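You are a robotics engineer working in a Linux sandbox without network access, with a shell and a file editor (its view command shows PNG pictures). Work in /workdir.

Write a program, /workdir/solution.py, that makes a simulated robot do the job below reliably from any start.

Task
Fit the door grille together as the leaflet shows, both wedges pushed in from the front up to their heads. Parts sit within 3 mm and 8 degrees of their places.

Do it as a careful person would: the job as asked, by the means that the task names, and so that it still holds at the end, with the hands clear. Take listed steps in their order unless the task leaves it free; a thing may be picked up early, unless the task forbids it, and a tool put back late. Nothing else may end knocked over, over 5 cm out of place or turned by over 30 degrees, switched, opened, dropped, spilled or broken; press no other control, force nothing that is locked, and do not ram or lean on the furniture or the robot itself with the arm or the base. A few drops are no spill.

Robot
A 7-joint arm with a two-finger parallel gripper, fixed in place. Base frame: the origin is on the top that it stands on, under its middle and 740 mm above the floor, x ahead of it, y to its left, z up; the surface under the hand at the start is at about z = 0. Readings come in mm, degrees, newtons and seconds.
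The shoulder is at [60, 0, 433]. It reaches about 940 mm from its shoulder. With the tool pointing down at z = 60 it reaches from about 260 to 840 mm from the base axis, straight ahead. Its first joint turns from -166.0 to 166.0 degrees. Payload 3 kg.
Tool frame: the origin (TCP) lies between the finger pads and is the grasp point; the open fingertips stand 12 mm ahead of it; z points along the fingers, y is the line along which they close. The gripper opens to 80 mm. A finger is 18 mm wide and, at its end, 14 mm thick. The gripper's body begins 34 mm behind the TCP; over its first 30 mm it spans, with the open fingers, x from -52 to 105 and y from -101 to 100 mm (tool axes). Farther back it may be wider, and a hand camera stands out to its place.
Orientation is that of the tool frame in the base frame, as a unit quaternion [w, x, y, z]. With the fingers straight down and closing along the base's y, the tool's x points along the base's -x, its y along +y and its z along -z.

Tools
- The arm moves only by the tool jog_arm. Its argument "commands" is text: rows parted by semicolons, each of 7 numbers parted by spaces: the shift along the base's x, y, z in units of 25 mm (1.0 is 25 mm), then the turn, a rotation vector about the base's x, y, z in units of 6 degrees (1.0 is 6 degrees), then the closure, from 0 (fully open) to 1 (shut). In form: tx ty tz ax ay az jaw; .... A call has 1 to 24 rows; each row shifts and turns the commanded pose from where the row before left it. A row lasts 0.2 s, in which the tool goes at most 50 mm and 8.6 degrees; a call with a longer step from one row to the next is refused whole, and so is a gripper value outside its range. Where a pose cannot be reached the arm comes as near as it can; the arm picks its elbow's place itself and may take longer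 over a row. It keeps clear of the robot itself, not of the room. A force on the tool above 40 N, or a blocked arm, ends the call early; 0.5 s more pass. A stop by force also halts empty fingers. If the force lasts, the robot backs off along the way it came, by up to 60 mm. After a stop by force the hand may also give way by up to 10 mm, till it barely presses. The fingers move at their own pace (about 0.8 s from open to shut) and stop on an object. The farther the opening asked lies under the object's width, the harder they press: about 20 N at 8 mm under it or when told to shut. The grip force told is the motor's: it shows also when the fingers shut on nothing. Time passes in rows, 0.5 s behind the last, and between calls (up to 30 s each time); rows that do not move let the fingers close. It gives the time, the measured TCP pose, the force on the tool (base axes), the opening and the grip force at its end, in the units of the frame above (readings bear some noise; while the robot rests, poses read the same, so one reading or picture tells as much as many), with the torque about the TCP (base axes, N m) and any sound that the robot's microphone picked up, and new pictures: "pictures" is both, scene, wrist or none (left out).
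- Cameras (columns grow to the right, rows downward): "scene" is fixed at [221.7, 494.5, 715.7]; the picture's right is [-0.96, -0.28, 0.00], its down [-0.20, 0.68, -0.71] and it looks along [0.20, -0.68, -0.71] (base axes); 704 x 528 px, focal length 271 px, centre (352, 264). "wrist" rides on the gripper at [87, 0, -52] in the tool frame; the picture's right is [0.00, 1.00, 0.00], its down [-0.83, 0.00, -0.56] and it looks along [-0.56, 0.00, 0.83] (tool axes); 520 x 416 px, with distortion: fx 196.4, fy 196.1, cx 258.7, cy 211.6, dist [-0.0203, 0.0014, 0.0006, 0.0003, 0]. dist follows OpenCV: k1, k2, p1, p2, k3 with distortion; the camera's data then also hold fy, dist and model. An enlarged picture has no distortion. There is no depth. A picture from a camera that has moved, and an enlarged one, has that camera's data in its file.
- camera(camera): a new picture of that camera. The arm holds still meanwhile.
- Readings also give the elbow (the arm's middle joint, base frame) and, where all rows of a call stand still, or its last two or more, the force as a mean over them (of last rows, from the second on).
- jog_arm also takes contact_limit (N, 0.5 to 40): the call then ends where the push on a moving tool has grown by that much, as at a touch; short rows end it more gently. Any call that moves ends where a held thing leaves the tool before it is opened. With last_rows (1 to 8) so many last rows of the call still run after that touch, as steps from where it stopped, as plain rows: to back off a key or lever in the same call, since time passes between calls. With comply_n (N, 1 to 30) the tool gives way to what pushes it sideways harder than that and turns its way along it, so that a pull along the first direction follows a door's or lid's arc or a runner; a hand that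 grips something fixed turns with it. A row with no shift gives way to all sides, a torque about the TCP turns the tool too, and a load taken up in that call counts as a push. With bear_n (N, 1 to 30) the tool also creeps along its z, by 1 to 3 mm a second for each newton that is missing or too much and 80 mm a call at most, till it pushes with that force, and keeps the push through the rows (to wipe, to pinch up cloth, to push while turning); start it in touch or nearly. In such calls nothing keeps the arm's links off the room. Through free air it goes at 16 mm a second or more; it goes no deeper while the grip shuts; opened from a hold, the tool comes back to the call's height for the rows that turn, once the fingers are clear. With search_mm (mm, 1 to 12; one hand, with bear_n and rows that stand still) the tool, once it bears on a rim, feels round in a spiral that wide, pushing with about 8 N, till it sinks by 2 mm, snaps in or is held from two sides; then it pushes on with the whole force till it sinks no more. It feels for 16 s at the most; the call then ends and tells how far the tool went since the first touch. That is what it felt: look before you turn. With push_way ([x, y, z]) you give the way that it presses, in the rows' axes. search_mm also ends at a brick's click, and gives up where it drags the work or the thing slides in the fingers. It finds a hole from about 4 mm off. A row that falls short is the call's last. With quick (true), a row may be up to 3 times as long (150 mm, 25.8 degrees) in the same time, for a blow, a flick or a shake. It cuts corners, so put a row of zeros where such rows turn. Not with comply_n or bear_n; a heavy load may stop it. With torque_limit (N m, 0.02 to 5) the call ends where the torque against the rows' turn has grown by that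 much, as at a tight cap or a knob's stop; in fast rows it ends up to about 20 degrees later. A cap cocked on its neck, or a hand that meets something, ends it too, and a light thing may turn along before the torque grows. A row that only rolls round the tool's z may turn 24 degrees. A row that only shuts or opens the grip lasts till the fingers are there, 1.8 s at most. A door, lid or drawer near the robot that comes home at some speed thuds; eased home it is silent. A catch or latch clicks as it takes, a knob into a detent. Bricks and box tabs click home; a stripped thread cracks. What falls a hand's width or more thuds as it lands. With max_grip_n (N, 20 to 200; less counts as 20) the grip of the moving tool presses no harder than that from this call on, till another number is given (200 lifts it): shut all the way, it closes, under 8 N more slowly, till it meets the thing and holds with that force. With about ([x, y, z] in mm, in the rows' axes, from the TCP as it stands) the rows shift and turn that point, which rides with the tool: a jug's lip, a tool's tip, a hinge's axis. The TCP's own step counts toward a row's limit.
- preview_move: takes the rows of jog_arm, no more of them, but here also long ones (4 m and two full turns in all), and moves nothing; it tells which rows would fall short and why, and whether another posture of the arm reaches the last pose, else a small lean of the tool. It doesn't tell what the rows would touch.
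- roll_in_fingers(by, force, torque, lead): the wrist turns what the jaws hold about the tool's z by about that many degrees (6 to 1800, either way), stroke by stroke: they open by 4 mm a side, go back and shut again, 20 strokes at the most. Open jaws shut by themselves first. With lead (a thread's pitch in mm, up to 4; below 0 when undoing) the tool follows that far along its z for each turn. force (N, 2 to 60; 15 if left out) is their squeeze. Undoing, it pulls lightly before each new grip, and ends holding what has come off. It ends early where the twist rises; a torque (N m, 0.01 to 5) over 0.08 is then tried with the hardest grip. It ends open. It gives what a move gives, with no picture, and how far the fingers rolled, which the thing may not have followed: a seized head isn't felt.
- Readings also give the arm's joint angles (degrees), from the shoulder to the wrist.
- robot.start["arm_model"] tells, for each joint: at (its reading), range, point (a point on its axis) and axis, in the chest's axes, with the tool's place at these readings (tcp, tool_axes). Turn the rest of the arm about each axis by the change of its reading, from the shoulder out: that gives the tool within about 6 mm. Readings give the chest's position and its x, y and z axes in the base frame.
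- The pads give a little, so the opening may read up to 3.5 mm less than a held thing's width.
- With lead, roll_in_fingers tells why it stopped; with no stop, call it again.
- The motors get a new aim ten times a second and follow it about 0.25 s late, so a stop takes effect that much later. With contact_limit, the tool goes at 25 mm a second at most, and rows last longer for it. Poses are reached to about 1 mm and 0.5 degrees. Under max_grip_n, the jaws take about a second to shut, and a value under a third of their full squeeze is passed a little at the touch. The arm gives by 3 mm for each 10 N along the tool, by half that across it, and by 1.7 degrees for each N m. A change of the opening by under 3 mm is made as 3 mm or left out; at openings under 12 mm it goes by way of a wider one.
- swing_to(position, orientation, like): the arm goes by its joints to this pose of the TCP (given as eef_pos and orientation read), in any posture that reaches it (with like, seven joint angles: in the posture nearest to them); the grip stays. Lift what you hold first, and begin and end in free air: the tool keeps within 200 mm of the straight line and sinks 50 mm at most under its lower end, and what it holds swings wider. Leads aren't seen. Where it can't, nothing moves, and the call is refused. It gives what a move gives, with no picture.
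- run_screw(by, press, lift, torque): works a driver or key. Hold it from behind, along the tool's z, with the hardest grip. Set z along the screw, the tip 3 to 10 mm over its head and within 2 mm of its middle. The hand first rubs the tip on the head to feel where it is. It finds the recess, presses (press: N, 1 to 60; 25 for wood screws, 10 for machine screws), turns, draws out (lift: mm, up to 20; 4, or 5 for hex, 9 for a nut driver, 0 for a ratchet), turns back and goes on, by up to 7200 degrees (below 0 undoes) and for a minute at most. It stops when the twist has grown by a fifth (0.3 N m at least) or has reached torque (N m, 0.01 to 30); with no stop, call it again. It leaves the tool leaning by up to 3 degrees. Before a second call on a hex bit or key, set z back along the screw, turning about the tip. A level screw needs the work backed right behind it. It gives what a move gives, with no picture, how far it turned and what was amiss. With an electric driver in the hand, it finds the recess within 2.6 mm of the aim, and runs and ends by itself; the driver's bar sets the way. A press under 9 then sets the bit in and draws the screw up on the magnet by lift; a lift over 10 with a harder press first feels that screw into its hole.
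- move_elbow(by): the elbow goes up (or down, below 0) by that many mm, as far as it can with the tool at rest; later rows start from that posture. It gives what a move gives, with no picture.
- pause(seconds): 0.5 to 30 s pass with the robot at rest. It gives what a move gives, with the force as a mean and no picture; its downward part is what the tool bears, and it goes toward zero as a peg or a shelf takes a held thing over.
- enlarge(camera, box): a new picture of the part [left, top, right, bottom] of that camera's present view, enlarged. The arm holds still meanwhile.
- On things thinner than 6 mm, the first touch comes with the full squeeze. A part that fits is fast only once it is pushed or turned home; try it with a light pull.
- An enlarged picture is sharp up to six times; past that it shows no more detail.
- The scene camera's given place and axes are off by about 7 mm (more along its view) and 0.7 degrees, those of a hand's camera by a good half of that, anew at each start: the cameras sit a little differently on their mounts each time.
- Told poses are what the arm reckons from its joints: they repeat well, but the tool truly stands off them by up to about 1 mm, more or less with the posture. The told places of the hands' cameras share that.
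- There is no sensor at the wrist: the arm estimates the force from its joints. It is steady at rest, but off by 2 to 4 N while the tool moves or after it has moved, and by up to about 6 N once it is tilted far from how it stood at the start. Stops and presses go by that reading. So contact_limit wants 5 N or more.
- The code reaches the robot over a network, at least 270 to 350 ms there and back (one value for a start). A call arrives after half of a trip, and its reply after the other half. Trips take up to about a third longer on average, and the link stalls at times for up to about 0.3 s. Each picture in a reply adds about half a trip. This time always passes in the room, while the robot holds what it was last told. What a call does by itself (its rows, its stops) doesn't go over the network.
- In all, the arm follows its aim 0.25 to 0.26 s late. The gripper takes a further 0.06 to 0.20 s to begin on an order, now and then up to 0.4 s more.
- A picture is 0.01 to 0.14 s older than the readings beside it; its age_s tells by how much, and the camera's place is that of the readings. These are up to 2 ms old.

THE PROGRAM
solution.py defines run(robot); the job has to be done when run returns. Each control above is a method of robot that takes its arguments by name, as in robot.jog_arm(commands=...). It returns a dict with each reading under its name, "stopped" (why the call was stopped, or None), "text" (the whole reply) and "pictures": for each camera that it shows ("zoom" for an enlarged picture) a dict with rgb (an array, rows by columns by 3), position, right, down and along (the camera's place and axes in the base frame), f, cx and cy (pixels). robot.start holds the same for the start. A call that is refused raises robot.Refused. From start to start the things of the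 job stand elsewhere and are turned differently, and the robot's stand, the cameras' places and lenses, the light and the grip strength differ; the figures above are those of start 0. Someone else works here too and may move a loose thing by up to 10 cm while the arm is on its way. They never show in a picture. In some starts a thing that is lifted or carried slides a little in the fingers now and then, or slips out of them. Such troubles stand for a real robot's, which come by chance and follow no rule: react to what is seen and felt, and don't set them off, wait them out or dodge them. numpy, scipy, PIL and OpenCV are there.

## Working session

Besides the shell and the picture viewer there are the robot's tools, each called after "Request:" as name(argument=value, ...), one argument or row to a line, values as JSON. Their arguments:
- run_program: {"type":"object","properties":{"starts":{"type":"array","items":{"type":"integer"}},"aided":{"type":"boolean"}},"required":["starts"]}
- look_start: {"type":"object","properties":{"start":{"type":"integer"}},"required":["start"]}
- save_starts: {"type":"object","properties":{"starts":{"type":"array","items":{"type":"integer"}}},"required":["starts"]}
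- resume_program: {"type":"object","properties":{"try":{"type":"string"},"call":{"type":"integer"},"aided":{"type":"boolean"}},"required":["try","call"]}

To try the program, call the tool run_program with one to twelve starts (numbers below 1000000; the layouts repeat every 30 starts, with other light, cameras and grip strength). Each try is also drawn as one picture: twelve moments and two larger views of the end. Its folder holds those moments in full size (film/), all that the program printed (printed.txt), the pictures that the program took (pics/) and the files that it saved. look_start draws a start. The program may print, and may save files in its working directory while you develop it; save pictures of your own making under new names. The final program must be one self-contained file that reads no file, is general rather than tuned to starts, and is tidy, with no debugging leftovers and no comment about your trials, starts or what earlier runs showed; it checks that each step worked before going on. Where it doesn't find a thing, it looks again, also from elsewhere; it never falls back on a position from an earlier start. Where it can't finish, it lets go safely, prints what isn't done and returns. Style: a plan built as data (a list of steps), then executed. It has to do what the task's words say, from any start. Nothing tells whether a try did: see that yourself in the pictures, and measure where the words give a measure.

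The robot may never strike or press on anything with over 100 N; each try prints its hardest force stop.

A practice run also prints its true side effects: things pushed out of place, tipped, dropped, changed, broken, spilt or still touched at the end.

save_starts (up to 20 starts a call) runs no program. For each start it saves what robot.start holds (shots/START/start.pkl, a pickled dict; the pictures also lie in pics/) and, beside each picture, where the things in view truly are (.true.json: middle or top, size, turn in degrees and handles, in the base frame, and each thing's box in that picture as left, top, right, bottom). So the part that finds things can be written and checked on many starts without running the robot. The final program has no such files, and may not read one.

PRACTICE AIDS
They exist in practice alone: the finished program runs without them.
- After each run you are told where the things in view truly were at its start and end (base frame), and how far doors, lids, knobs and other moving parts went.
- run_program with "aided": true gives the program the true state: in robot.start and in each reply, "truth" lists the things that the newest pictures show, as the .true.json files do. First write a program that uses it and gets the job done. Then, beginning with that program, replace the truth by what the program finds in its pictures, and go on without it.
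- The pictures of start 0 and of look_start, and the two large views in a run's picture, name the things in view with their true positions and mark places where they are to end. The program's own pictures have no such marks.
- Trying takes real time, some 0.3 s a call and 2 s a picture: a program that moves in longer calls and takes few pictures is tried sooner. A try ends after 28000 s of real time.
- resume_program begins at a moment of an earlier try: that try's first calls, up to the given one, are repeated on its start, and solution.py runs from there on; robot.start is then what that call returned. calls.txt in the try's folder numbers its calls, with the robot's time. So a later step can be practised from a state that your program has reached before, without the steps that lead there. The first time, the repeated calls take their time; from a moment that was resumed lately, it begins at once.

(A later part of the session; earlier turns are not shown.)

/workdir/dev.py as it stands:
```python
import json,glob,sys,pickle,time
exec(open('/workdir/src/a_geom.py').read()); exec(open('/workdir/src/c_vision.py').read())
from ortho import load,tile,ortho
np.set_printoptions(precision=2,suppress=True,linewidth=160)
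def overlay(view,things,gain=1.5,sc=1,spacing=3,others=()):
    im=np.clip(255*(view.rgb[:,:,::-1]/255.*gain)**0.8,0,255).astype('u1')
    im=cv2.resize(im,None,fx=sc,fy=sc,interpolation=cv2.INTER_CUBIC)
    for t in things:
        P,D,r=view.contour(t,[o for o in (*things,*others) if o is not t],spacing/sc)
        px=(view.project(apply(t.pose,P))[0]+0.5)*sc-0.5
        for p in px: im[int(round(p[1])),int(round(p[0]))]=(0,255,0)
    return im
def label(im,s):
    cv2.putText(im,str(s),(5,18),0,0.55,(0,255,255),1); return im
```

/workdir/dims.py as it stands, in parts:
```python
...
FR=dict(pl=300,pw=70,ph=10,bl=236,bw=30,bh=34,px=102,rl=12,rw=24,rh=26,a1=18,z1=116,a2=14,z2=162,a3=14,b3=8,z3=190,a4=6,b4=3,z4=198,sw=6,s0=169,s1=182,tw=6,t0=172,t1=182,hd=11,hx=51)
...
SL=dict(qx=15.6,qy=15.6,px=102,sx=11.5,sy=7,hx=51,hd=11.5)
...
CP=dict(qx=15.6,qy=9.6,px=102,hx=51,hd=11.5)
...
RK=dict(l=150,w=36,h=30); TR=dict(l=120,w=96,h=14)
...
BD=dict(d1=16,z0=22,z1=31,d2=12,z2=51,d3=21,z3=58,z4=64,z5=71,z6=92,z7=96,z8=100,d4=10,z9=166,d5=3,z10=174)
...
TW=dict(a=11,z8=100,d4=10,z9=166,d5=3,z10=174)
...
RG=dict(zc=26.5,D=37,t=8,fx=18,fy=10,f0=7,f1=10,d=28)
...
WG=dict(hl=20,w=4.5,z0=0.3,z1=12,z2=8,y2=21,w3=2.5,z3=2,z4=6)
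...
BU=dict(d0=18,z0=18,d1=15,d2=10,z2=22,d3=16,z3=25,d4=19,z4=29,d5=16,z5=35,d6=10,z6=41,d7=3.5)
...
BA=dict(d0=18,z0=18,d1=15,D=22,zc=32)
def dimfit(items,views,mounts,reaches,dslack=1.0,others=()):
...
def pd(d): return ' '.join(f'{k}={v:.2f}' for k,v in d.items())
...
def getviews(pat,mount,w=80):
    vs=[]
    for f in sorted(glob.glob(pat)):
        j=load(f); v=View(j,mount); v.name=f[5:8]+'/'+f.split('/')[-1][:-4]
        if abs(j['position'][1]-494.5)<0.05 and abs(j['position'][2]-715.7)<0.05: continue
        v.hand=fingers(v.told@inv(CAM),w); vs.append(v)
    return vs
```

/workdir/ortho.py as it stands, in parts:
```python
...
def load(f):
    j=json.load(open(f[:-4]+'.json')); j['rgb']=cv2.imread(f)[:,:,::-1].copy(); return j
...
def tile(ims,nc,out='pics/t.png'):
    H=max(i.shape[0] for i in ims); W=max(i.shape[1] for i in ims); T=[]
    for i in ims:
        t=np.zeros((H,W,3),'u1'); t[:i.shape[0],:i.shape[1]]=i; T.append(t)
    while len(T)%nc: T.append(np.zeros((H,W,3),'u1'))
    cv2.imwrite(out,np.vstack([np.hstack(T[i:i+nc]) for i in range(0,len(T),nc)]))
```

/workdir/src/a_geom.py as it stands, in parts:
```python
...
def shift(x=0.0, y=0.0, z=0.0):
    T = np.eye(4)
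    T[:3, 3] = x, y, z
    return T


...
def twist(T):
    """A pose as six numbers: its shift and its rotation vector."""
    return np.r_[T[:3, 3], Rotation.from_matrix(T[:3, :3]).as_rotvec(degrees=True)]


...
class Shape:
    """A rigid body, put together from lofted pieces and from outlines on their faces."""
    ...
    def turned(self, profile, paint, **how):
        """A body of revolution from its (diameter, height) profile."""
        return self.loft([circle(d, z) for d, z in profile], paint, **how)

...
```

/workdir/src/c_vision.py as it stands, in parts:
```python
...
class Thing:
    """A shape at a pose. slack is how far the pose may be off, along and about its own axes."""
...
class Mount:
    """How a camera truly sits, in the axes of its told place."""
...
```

View /workdir/pics/t.png

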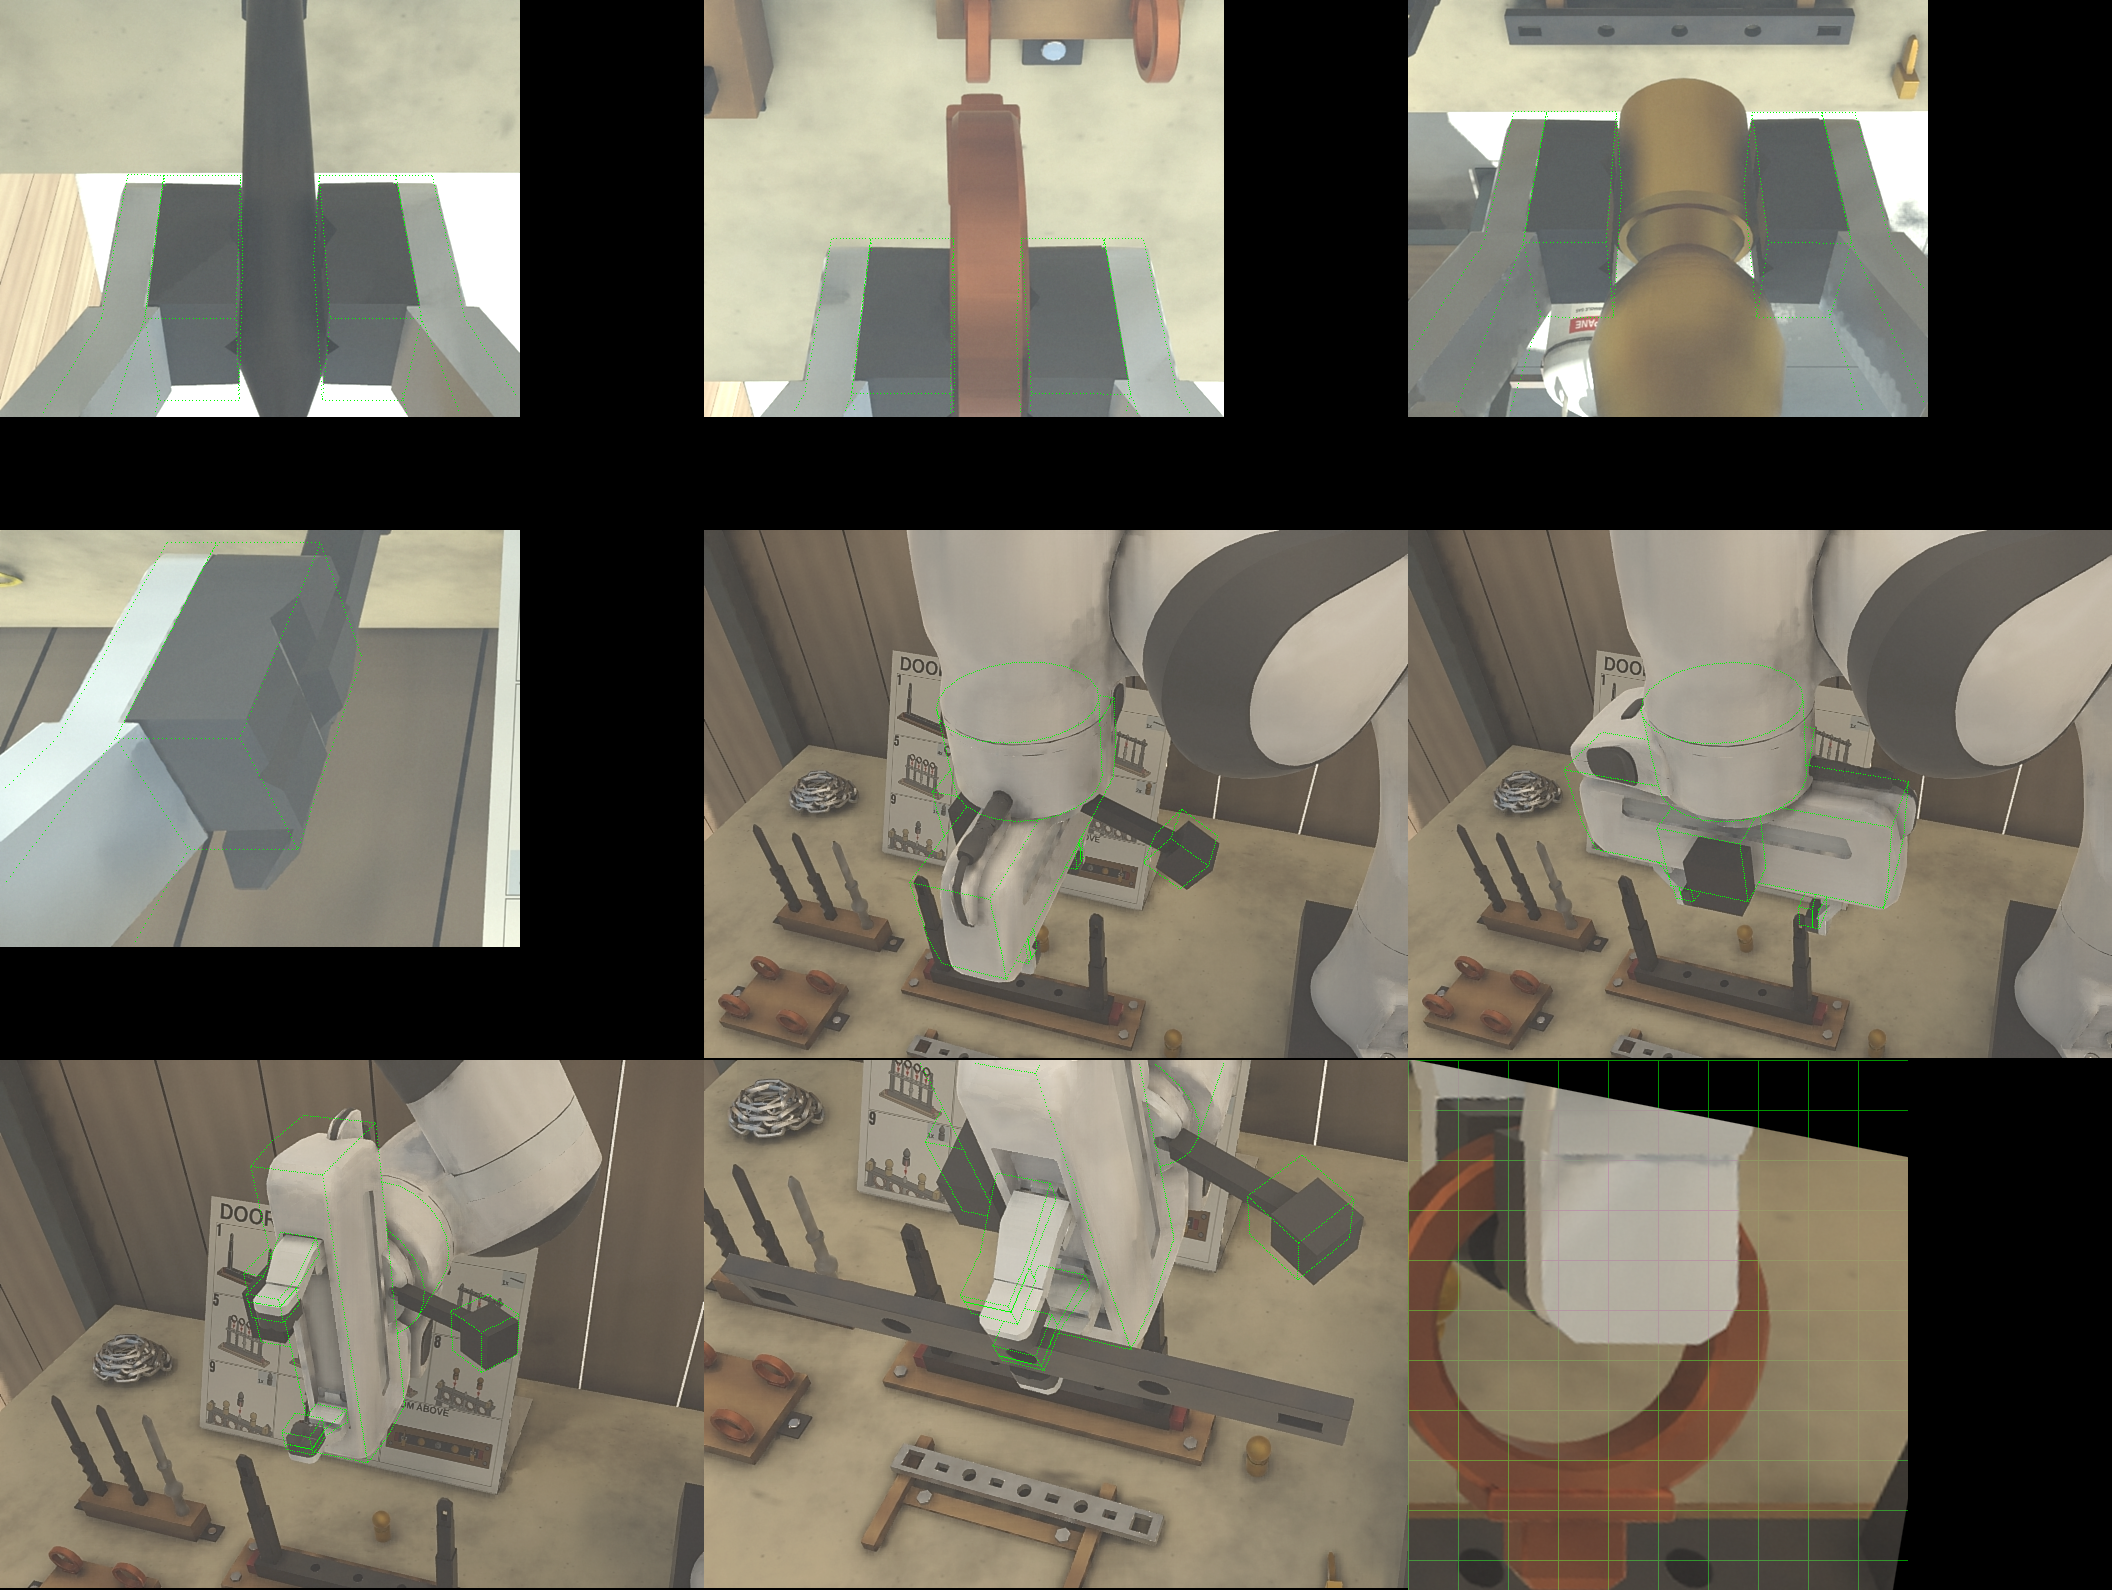

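```bash
cd /workdir; cat > d3.py <<'EOF'
from dims import *
import dims
Mp,L,sg=pickle.load(open('cal0.pkl','rb'))
M=Mount((4,4,4,.5,.5,.5),Mp)
vs=sum([getviews(f'runs/00{r}_start0/pics/0{p}*.png',M) for r in (4,5) for p in ('[0-9][1-9]','[1-9]0')],[])
for v in vs: v.sag.slack=(.1,.1,.1,.01,.01,.01)
def rest(d): return Shape().box(d['bw'],d['bl'],0,12,0,x=d['bx']).box(d['bw'],d['bl'],0,12,0,x=-d['bx']).box(2*d['bx']-d['bw'],d['cw'],0,d['ch'],0)
RS=dict(bw=12,bl=104,bx=85,cw=16,ch=6)
def ball(d):
    a=np.radians(np.arange(-60,90,15))
    return Shape().turned([(d['d0'],0),(d['d0'],d['z0']),(d['d1'],d['z0'])]+[(d['D']*np.cos(t),d['zc']+d['D']/2*np.sin(t)) for t in a]+[(1,d['zc']+d['D']/2)],BRASS)
fs=dict(frame=frame,sl=slotted,cap=cap,rack=rack,tray=rack,bd=beaded,tw=twisted,wg=wedge,bud=bud,ball=ball,rg=ring)
FR.update(L[0][2]); FR.update(pl=306,pw=70,ph=10,bh=34,rh=26,z1=114.3,z2=162.3,z3=188,z4=196,b4=3,a4=5,s0=168,s1=182,t0=168,t1=181.5,hx=50)
CP.update(hx=50,hd=11.6,qy=9.6); SL.update(hx=50); RK.update(l=148,h=30); TR.update(l=118,w=90,h=14); BA.update(d0=18.8,z0=19,zc=31.7,D=21.7); BU.update(d0=18.8,z0=19,d2=10,z2=23)
RG.update(D=37.2,d=28.6,zc=26.3,fx=18.5,f0=7,f1=10); BD.update(L[5][2]); TW.update(L[6][2]); WG.update(w=4.6,z0=0,z1=12,z2=8.3,y2=21,w3=2.2,z3=1.6,z4=6)
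ds=dict(frame=FR,sl=SL,cap=CP,rack=RK,tray=TR,bd=BD,tw=TW,wg=WG,bud=BU,ball=BA,rg=RG)
items=[]
for n,T,d in L:
    T=T.copy()
    if n in('rack','tray'): T=shift(.7,.3,0)@T
    if n in('frame','rack','tray','wg','bud','ball'): T=shift(z=-.7)@T
    items.append((Thing(n,fs[n](ds[n]),T,(1,1,.3,0.02,0.02,.5 if n not in('bd','tw','bud','ball') else 0)),fs[n],ds[n]))
items.append((Thing('rest',rest(RS),shift(471,177.5,-.7),(1,1,.1,0,0,0)),rest,RS))
dimfit(items,vs,[M]+[v.sag for v in vs],(2,1.5,1.2,1,1,.7,.7,.5),dslack=0.5)
print(twist(M.pose))
for t_,f,d in items: print(t_.name,twist(t_.pose),pd(d))
things=[i[0] for i in items]
z=[v for v in vs if 'zoom' in v.name]
sel=['004/021','004/043','005/019','005/025','005/041','005/047','005/048','005/054']
tile([label(overlay(v,things,gain=2),v.name) for s in sel for v in z if v.name.startswith(s)],4)
for s in range(20):
    print(s,[(t['centre'][2],t['tilt'],t['size'],t['foot_top_z']) for t in json.load(open(f'shots/{s}/pics/000_scene.true.json'))['things'] if 'rail' in t['name'] and t['centre'][2]!=16],
    [t for t in json.load(open(f'shots/{s}/pics/000_scene.true.json'))['things'] if 'rail' not in t['name'] and t['tilt']])
EOF
python3 d3.py
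```

```text
rms 0.4455306881169872 16654.944200084356
[-2.27 -0.75  4.91  0.03 -0.07 -0.06]
frame [ 471.1    45.6    -0.16    0.06    0.06 -179.89] pl=305.57 pw=71.25 ph=8.96 bl=235.87 bw=27.70 bh=32.83 px=102.10 rl=11.59 rw=25.31 rh=25.20 a1=17.32 z1=113.28 a2=13.78 z2=161.27 a3=13.94 b3=7.86 z3=186.94 a4=5.11 b4=3.00 z4=194.30 sw=5.97 s0=167.74 s1=181.11 tw=6.08 t0=168.49 t1=181.64 hd=10.65 hx=50.10
sl [450.49 153.59  11.51  -0.05   0.01 179.33] qx=15.53 qy=15.39 px=102.18 sx=11.06 sy=7.08 hx=50.10 hd=11.60
cap [ 471.05  208.06   11.61   -0.01   -0.02 -179.91] qx=15.66 qy=9.22 px=102.29 hx=50.10 hd=11.23
rack [ 761.24   11.21   -0.66    0.      0.01 -179.89] l=149.23 w=35.91 h=29.66
tray [ 751.15  141.09   -0.16    0.01    0.02 -179.88] l=119.71 w=89.57 h=13.51
bd [706.33  10.58   7.72  -0.23   0.03   0.  ] d1=15.87 z0=21.34 z1=30.90 d2=11.86 z2=52.48 d3=20.89 z3=58.39 z4=63.56 z5=70.76 z6=93.33 z7=97.60 z8=101.48 d4=9.86 z9=165.94 d5=2.59 z10=173.84
tw [761.32  10.99   7.38  -0.04  -0.03   0.  ] a=11.91 z8=101.78 d4=9.79 z9=166.06 d5=2.54 z10=174.25
tw [816.08  10.82   7.39  -0.16   0.1   -0.  ] a=11.91 z8=101.78 d4=9.79 z9=166.06 d5=2.54 z10=174.25
wg [301.58 255.62  -0.62  -0.02  -0.01 179.4 ] hl=19.70 w=4.91 z0=-0.36 z1=11.83 z2=8.03 y2=20.13 w3=1.97 z3=0.33 z4=5.87
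wg [ 190.82  153.31   -0.78    0.      0.   -167.57] hl=19.70 w=4.91 z0=-0.36 z1=11.83 z2=8.03 y2=20.13 w3=1.97 z3=0.33 z4=5.87
bud [239.81 275.97  -0.05  -0.     0.    -0.  ] d0=19.05 z0=18.12 d1=15.28 d2=10.46 z2=23.60 d3=15.73 z3=25.68 d4=18.98 z4=27.01 d5=17.77 z5=33.00 d6=10.18 z6=40.78 d7=4.03
ball [477.16 -40.84  -0.43  -0.    -0.    -0.  ] d0=19.09 z0=17.82 d1=14.48 D=21.61 zc=31.48
ball [271.12  67.96  -0.57  -0.     0.     0.  ] d0=19.09 z0=17.82 d1=14.48 D=21.61 zc=31.48
rg [710.92 110.76   6.66  -0.59   0.47   0.04] zc=25.78 D=37.31 t=8.21 fx=17.89 fy=9.13 f0=6.67 f1=10.31 d=28.55
rg [710.84 170.9    6.79   0.26   0.27   0.08] zc=25.78 D=37.31 t=8.21 fx=17.89 fy=9.13 f0=6.67 f1=10.31 d=28.55
rg [790.7  111.09   6.88  -0.35   0.87   0.34] zc=25.78 D=37.31 t=8.21 fx=17.89 fy=9.13 f0=6.67 f1=10.31 d=28.55
rg [790.6  171.13   7.16  -0.1    0.99   0.47] zc=25.78 D=37.31 t=8.21 fx=17.89 fy=9.13 f0=6.67 f1=10.31 d=28.55
rest [471.15 176.58  -0.53   0.     0.     0.  ] bw=11.69 bl=104.77 bx=85.08 cw=15.40 ch=5.84
0 [] []
1 [] []
2 [(11.0, 38, [236.0, 24.0, 8.0], [0.0, 21.0])] []
3 [] []
4 [] []
5 [] []
6 [(11.0, 42, [236.0, 24.0, 8.0], [0.0, 22.0])] []
7 [(11.0, 43, [236.0, 24.0, 8.0], [0.0, 22.0])] []
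8 [] []
9 [(10.0, 32, [236.0, 24.0, 8.0], [0.0, 20.0])] []
10 [] []
11 [] []
12 [] []
13 [] []
14 [] []
15 [(15.0, 5, [236.0, 24.0, 8.0], [0.0, 31.0])] []
16 [(10.0, 34, [236.0, 24.0, 8.0], [0.0, 20.0])] []
17 [] []
18 [] []
19 [] []
```

View /workdir/pics/t.png

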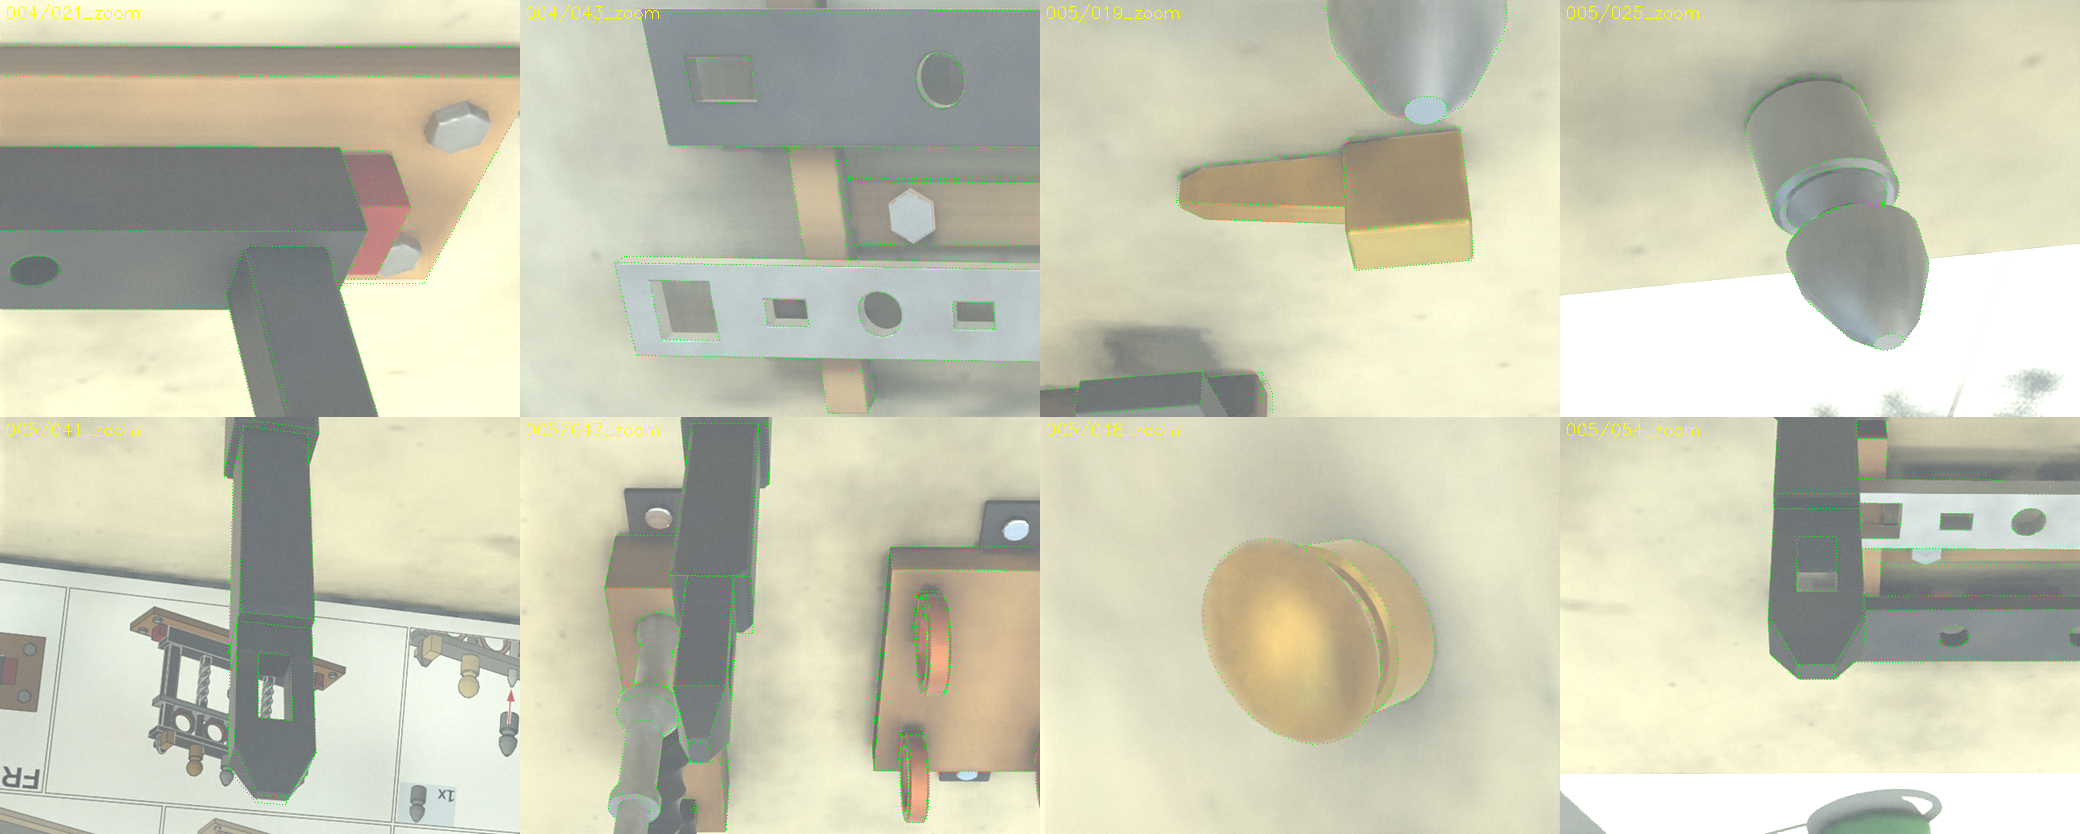

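```bash
cd /workdir; ls -la; ls src runs shots; cat src/a_geom.py
```

```text
total 96
drwxr-xr-x  7 agent agent  4096 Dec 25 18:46 .
drwxr-xr-x 22 root  root   4096 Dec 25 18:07 ..
-rw-r--r--  1 agent agent 13866 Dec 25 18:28 cal0.pkl
-rw-r--r--  1 agent agent  2135 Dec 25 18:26 d1.py
-rw-r--r--  1 agent agent  2129 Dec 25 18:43 d2.py
-rw-r--r--  1 agent agent  2438 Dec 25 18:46 d3.py
-rw-r--r--  1 agent agent   753 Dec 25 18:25 dev.py
-rw-r--r--  1 agent agent  6140 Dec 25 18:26 dims.py
-rw-r--r--  1 agent agent  2029 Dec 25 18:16 lib0.py
-rw-r--r--  1 agent agent   378 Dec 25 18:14 mont.py
-rw-r--r--  1 agent agent  1817 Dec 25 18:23 ortho.py
drwxr-xr-x  2 agent agent  4096 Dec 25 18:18 pics
drwxr-xr-x  9 agent agent  4096 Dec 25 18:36 runs
drwxr-xr-x 22 agent agent  4096 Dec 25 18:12 shots
-rw-r--r--  1 agent agent  3679 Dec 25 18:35 solution.py
drwxr-xr-x  2 agent agent  4096 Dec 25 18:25 src
drwxr-xr-x  3 agent agent  4096 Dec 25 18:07 start0
-rw-r--r--  1 agent agent   483 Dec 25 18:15 tile.py
-rw-r--r--  1 agent agent   482 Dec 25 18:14 tr.py
runs:
002_start0
003_start0
004_start0
005_start0
006_start0
007_start0
008_start0

shots:
0
1
10
11
12
13
14
15
16
17
18
19
2
3
4
5
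6
7
8
9

src:
a_geom.py
c_vision.py
import math
from dataclasses import dataclass, field

import cv2
import numpy as np
from scipy.spatial import ConvexHull
from scipy.spatial.transform import Rotation

# ---------------------------------------------------------------------------
# Rigid poses: 4 x 4 matrices, millimetres and degrees
# ---------------------------------------------------------------------------

X, Y, Z = np.eye(3)


def shift(x=0.0, y=0.0, z=0.0):
    T = np.eye(4)
    T[:3, 3] = x, y, z
    return T


def turn(axis, degrees=1.0):
    T = np.eye(4)
    T[:3, :3] = Rotation.from_rotvec(np.asarray(axis, float) * degrees, degrees=True).as_matrix()
    return T


def inv(T):
    out = np.eye(4)
    out[:3, :3] = T[:3, :3].T
    out[:3, 3] = -T[:3, :3].T @ T[:3, 3]
    return out


def apply(T, points):
    return np.asarray(points, float) @ T[:3, :3].T + T[:3, 3]


def unit(v):
    return v / np.maximum(np.linalg.norm(v, axis=-1, keepdims=True), 1e-9)


def twist(T):
    """A pose as six numbers: its shift and its rotation vector."""
    return np.r_[T[:3, 3], Rotation.from_matrix(T[:3, :3]).as_rotvec(degrees=True)]


def untwist(six):
    return shift(*six[:3]) @ turn(six[3:])


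def yaw_of(T):
    return math.degrees(math.atan2(T[1, 0], T[0, 0]))


def angle(a, b):
    return math.degrees(math.acos(np.clip(unit(a) @ unit(b), -1, 1)))


# ---------------------------------------------------------------------------
# Shapes: edges to match with pictures, convex pieces that hide and block
# ---------------------------------------------------------------------------

def rect(sx, sy, z, x=0.0, y=0.0):
    return [(x + i * sx / 2, y + j * sy / 2, z) for i, j in ((1, -1), (1, 1), (-1, 1), (-1, -1))]


def circle(d, z, x=0.0, y=0.0, n=24):
    a = np.arange(n) * 2 * np.pi / n
    return np.c_[x + d / 2 * np.cos(a), y + d / 2 * np.sin(a), np.full(n, z)]


class Shape:
    """A rigid body, put together from lofted pieces and from outlines on their faces."""

    def __init__(self):
        self.edges = np.zeros((0, 4, 3))    # start, end and the normals of the two faces
        self.pieces = []                    # corner points and planes of each convex piece
        self.skin = np.zeros((0, 2, 3))     # point and normal
        self.paint = np.zeros(0, int)       # colour class of each skin point

    def _add_edges(self, *columns):
        edges = np.stack(np.broadcast_arrays(*columns), -2).reshape(-1, 4, 3)
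        self.edges = np.concatenate([self.edges, edges])

    def loft(self, rings, paint, at=np.eye(4), edged=True):
        """Joins cross sections, each listed anticlockwise, from the bottom up."""
        rings = apply(at, np.array(rings, float))
        after = np.roll(rings, -1, 1)
        side = unit(np.cross(after[1:] - rings[:-1], rings[1:] - after[:-1]))
        caps = [sign * unit(np.cross(rings[i], after[i]).sum(0)) for i, sign in ((0, -1), (-1, 1))]
        caps = [np.broadcast_to(c, rings[:1].shape) for c in caps]
        faces = np.concatenate([caps[0], side, caps[1]])
        if edged:
            self._add_edges(rings[:-1], rings[1:], np.roll(side, 1, 1), side)
            self._add_edges(rings, after, faces[:-1], faces[1:])
        for low, high in zip(rings[:-1], rings[1:]):
            if abs((high - low).mean(0) @ caps[1][0, 0]) > 0.2:
                corners = np.concatenate([low, high])
                self.pieces.append((corners, np.unique(ConvexHull(corners).equations.round(4), axis=0)))
        middles = rings.mean(1, keepdims=True) + 0 * rings
        lower = np.concatenate([middles[:1], rings])
        upper = np.concatenate([rings, middles[-1:]])
        self._add_skin(lower, upper, faces, paint)
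        return self

    def _add_skin(self, lower, upper, normals, paint):
        quads = np.stack([lower, np.roll(lower, -1, 1), upper, np.roll(upper, -1, 1)], 2).reshape(-1, 4, 3)
        area = np.linalg.norm(np.cross(quads[:, 3] - quads[:, 0], quads[:, 2] - quads[:, 1]), axis=1) / 2
        which = np.searchsorted(np.cumsum(area), np.arange(4, area.sum(), 8))
        u, v = (0.1 + 0.8 * ((np.arange(len(which)) * k) % 1)[:, None] for k in (0.7549, 0.5698))
        q = quads[which]
        points = (q[:, 0] * (1 - u) + q[:, 1] * u) * (1 - v) + (q[:, 2] * (1 - u) + q[:, 3] * u) * v
        self.skin = np.concatenate([self.skin, np.stack([points, normals.reshape(-1, 3)[which]], 1)])
        self.paint = np.r_[self.paint, np.full(len(which), paint)]

    def box(self, sx, sy, z0, z1, paint, x=0.0, y=0.0, **how):
        return self.loft([rect(sx, sy, z0, x, y), rect(sx, sy, z1, x, y)], paint, **how)

    def turned(self, profile, paint, **how):
        """A body of revolution from its (diameter, height) profile."""
        return self.loft([circle(d, z) for d, z in profile], paint, **how)

    def outline(self, points, normal, at=np.eye(4)):
        """The rim of a hole in a flat face."""
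        points, normal = apply(at, points), at[:3, :3] @ normal
        self._add_edges(points, np.roll(points, -1, 0), normal, normal * (1 + 1e-3))
        return self
```

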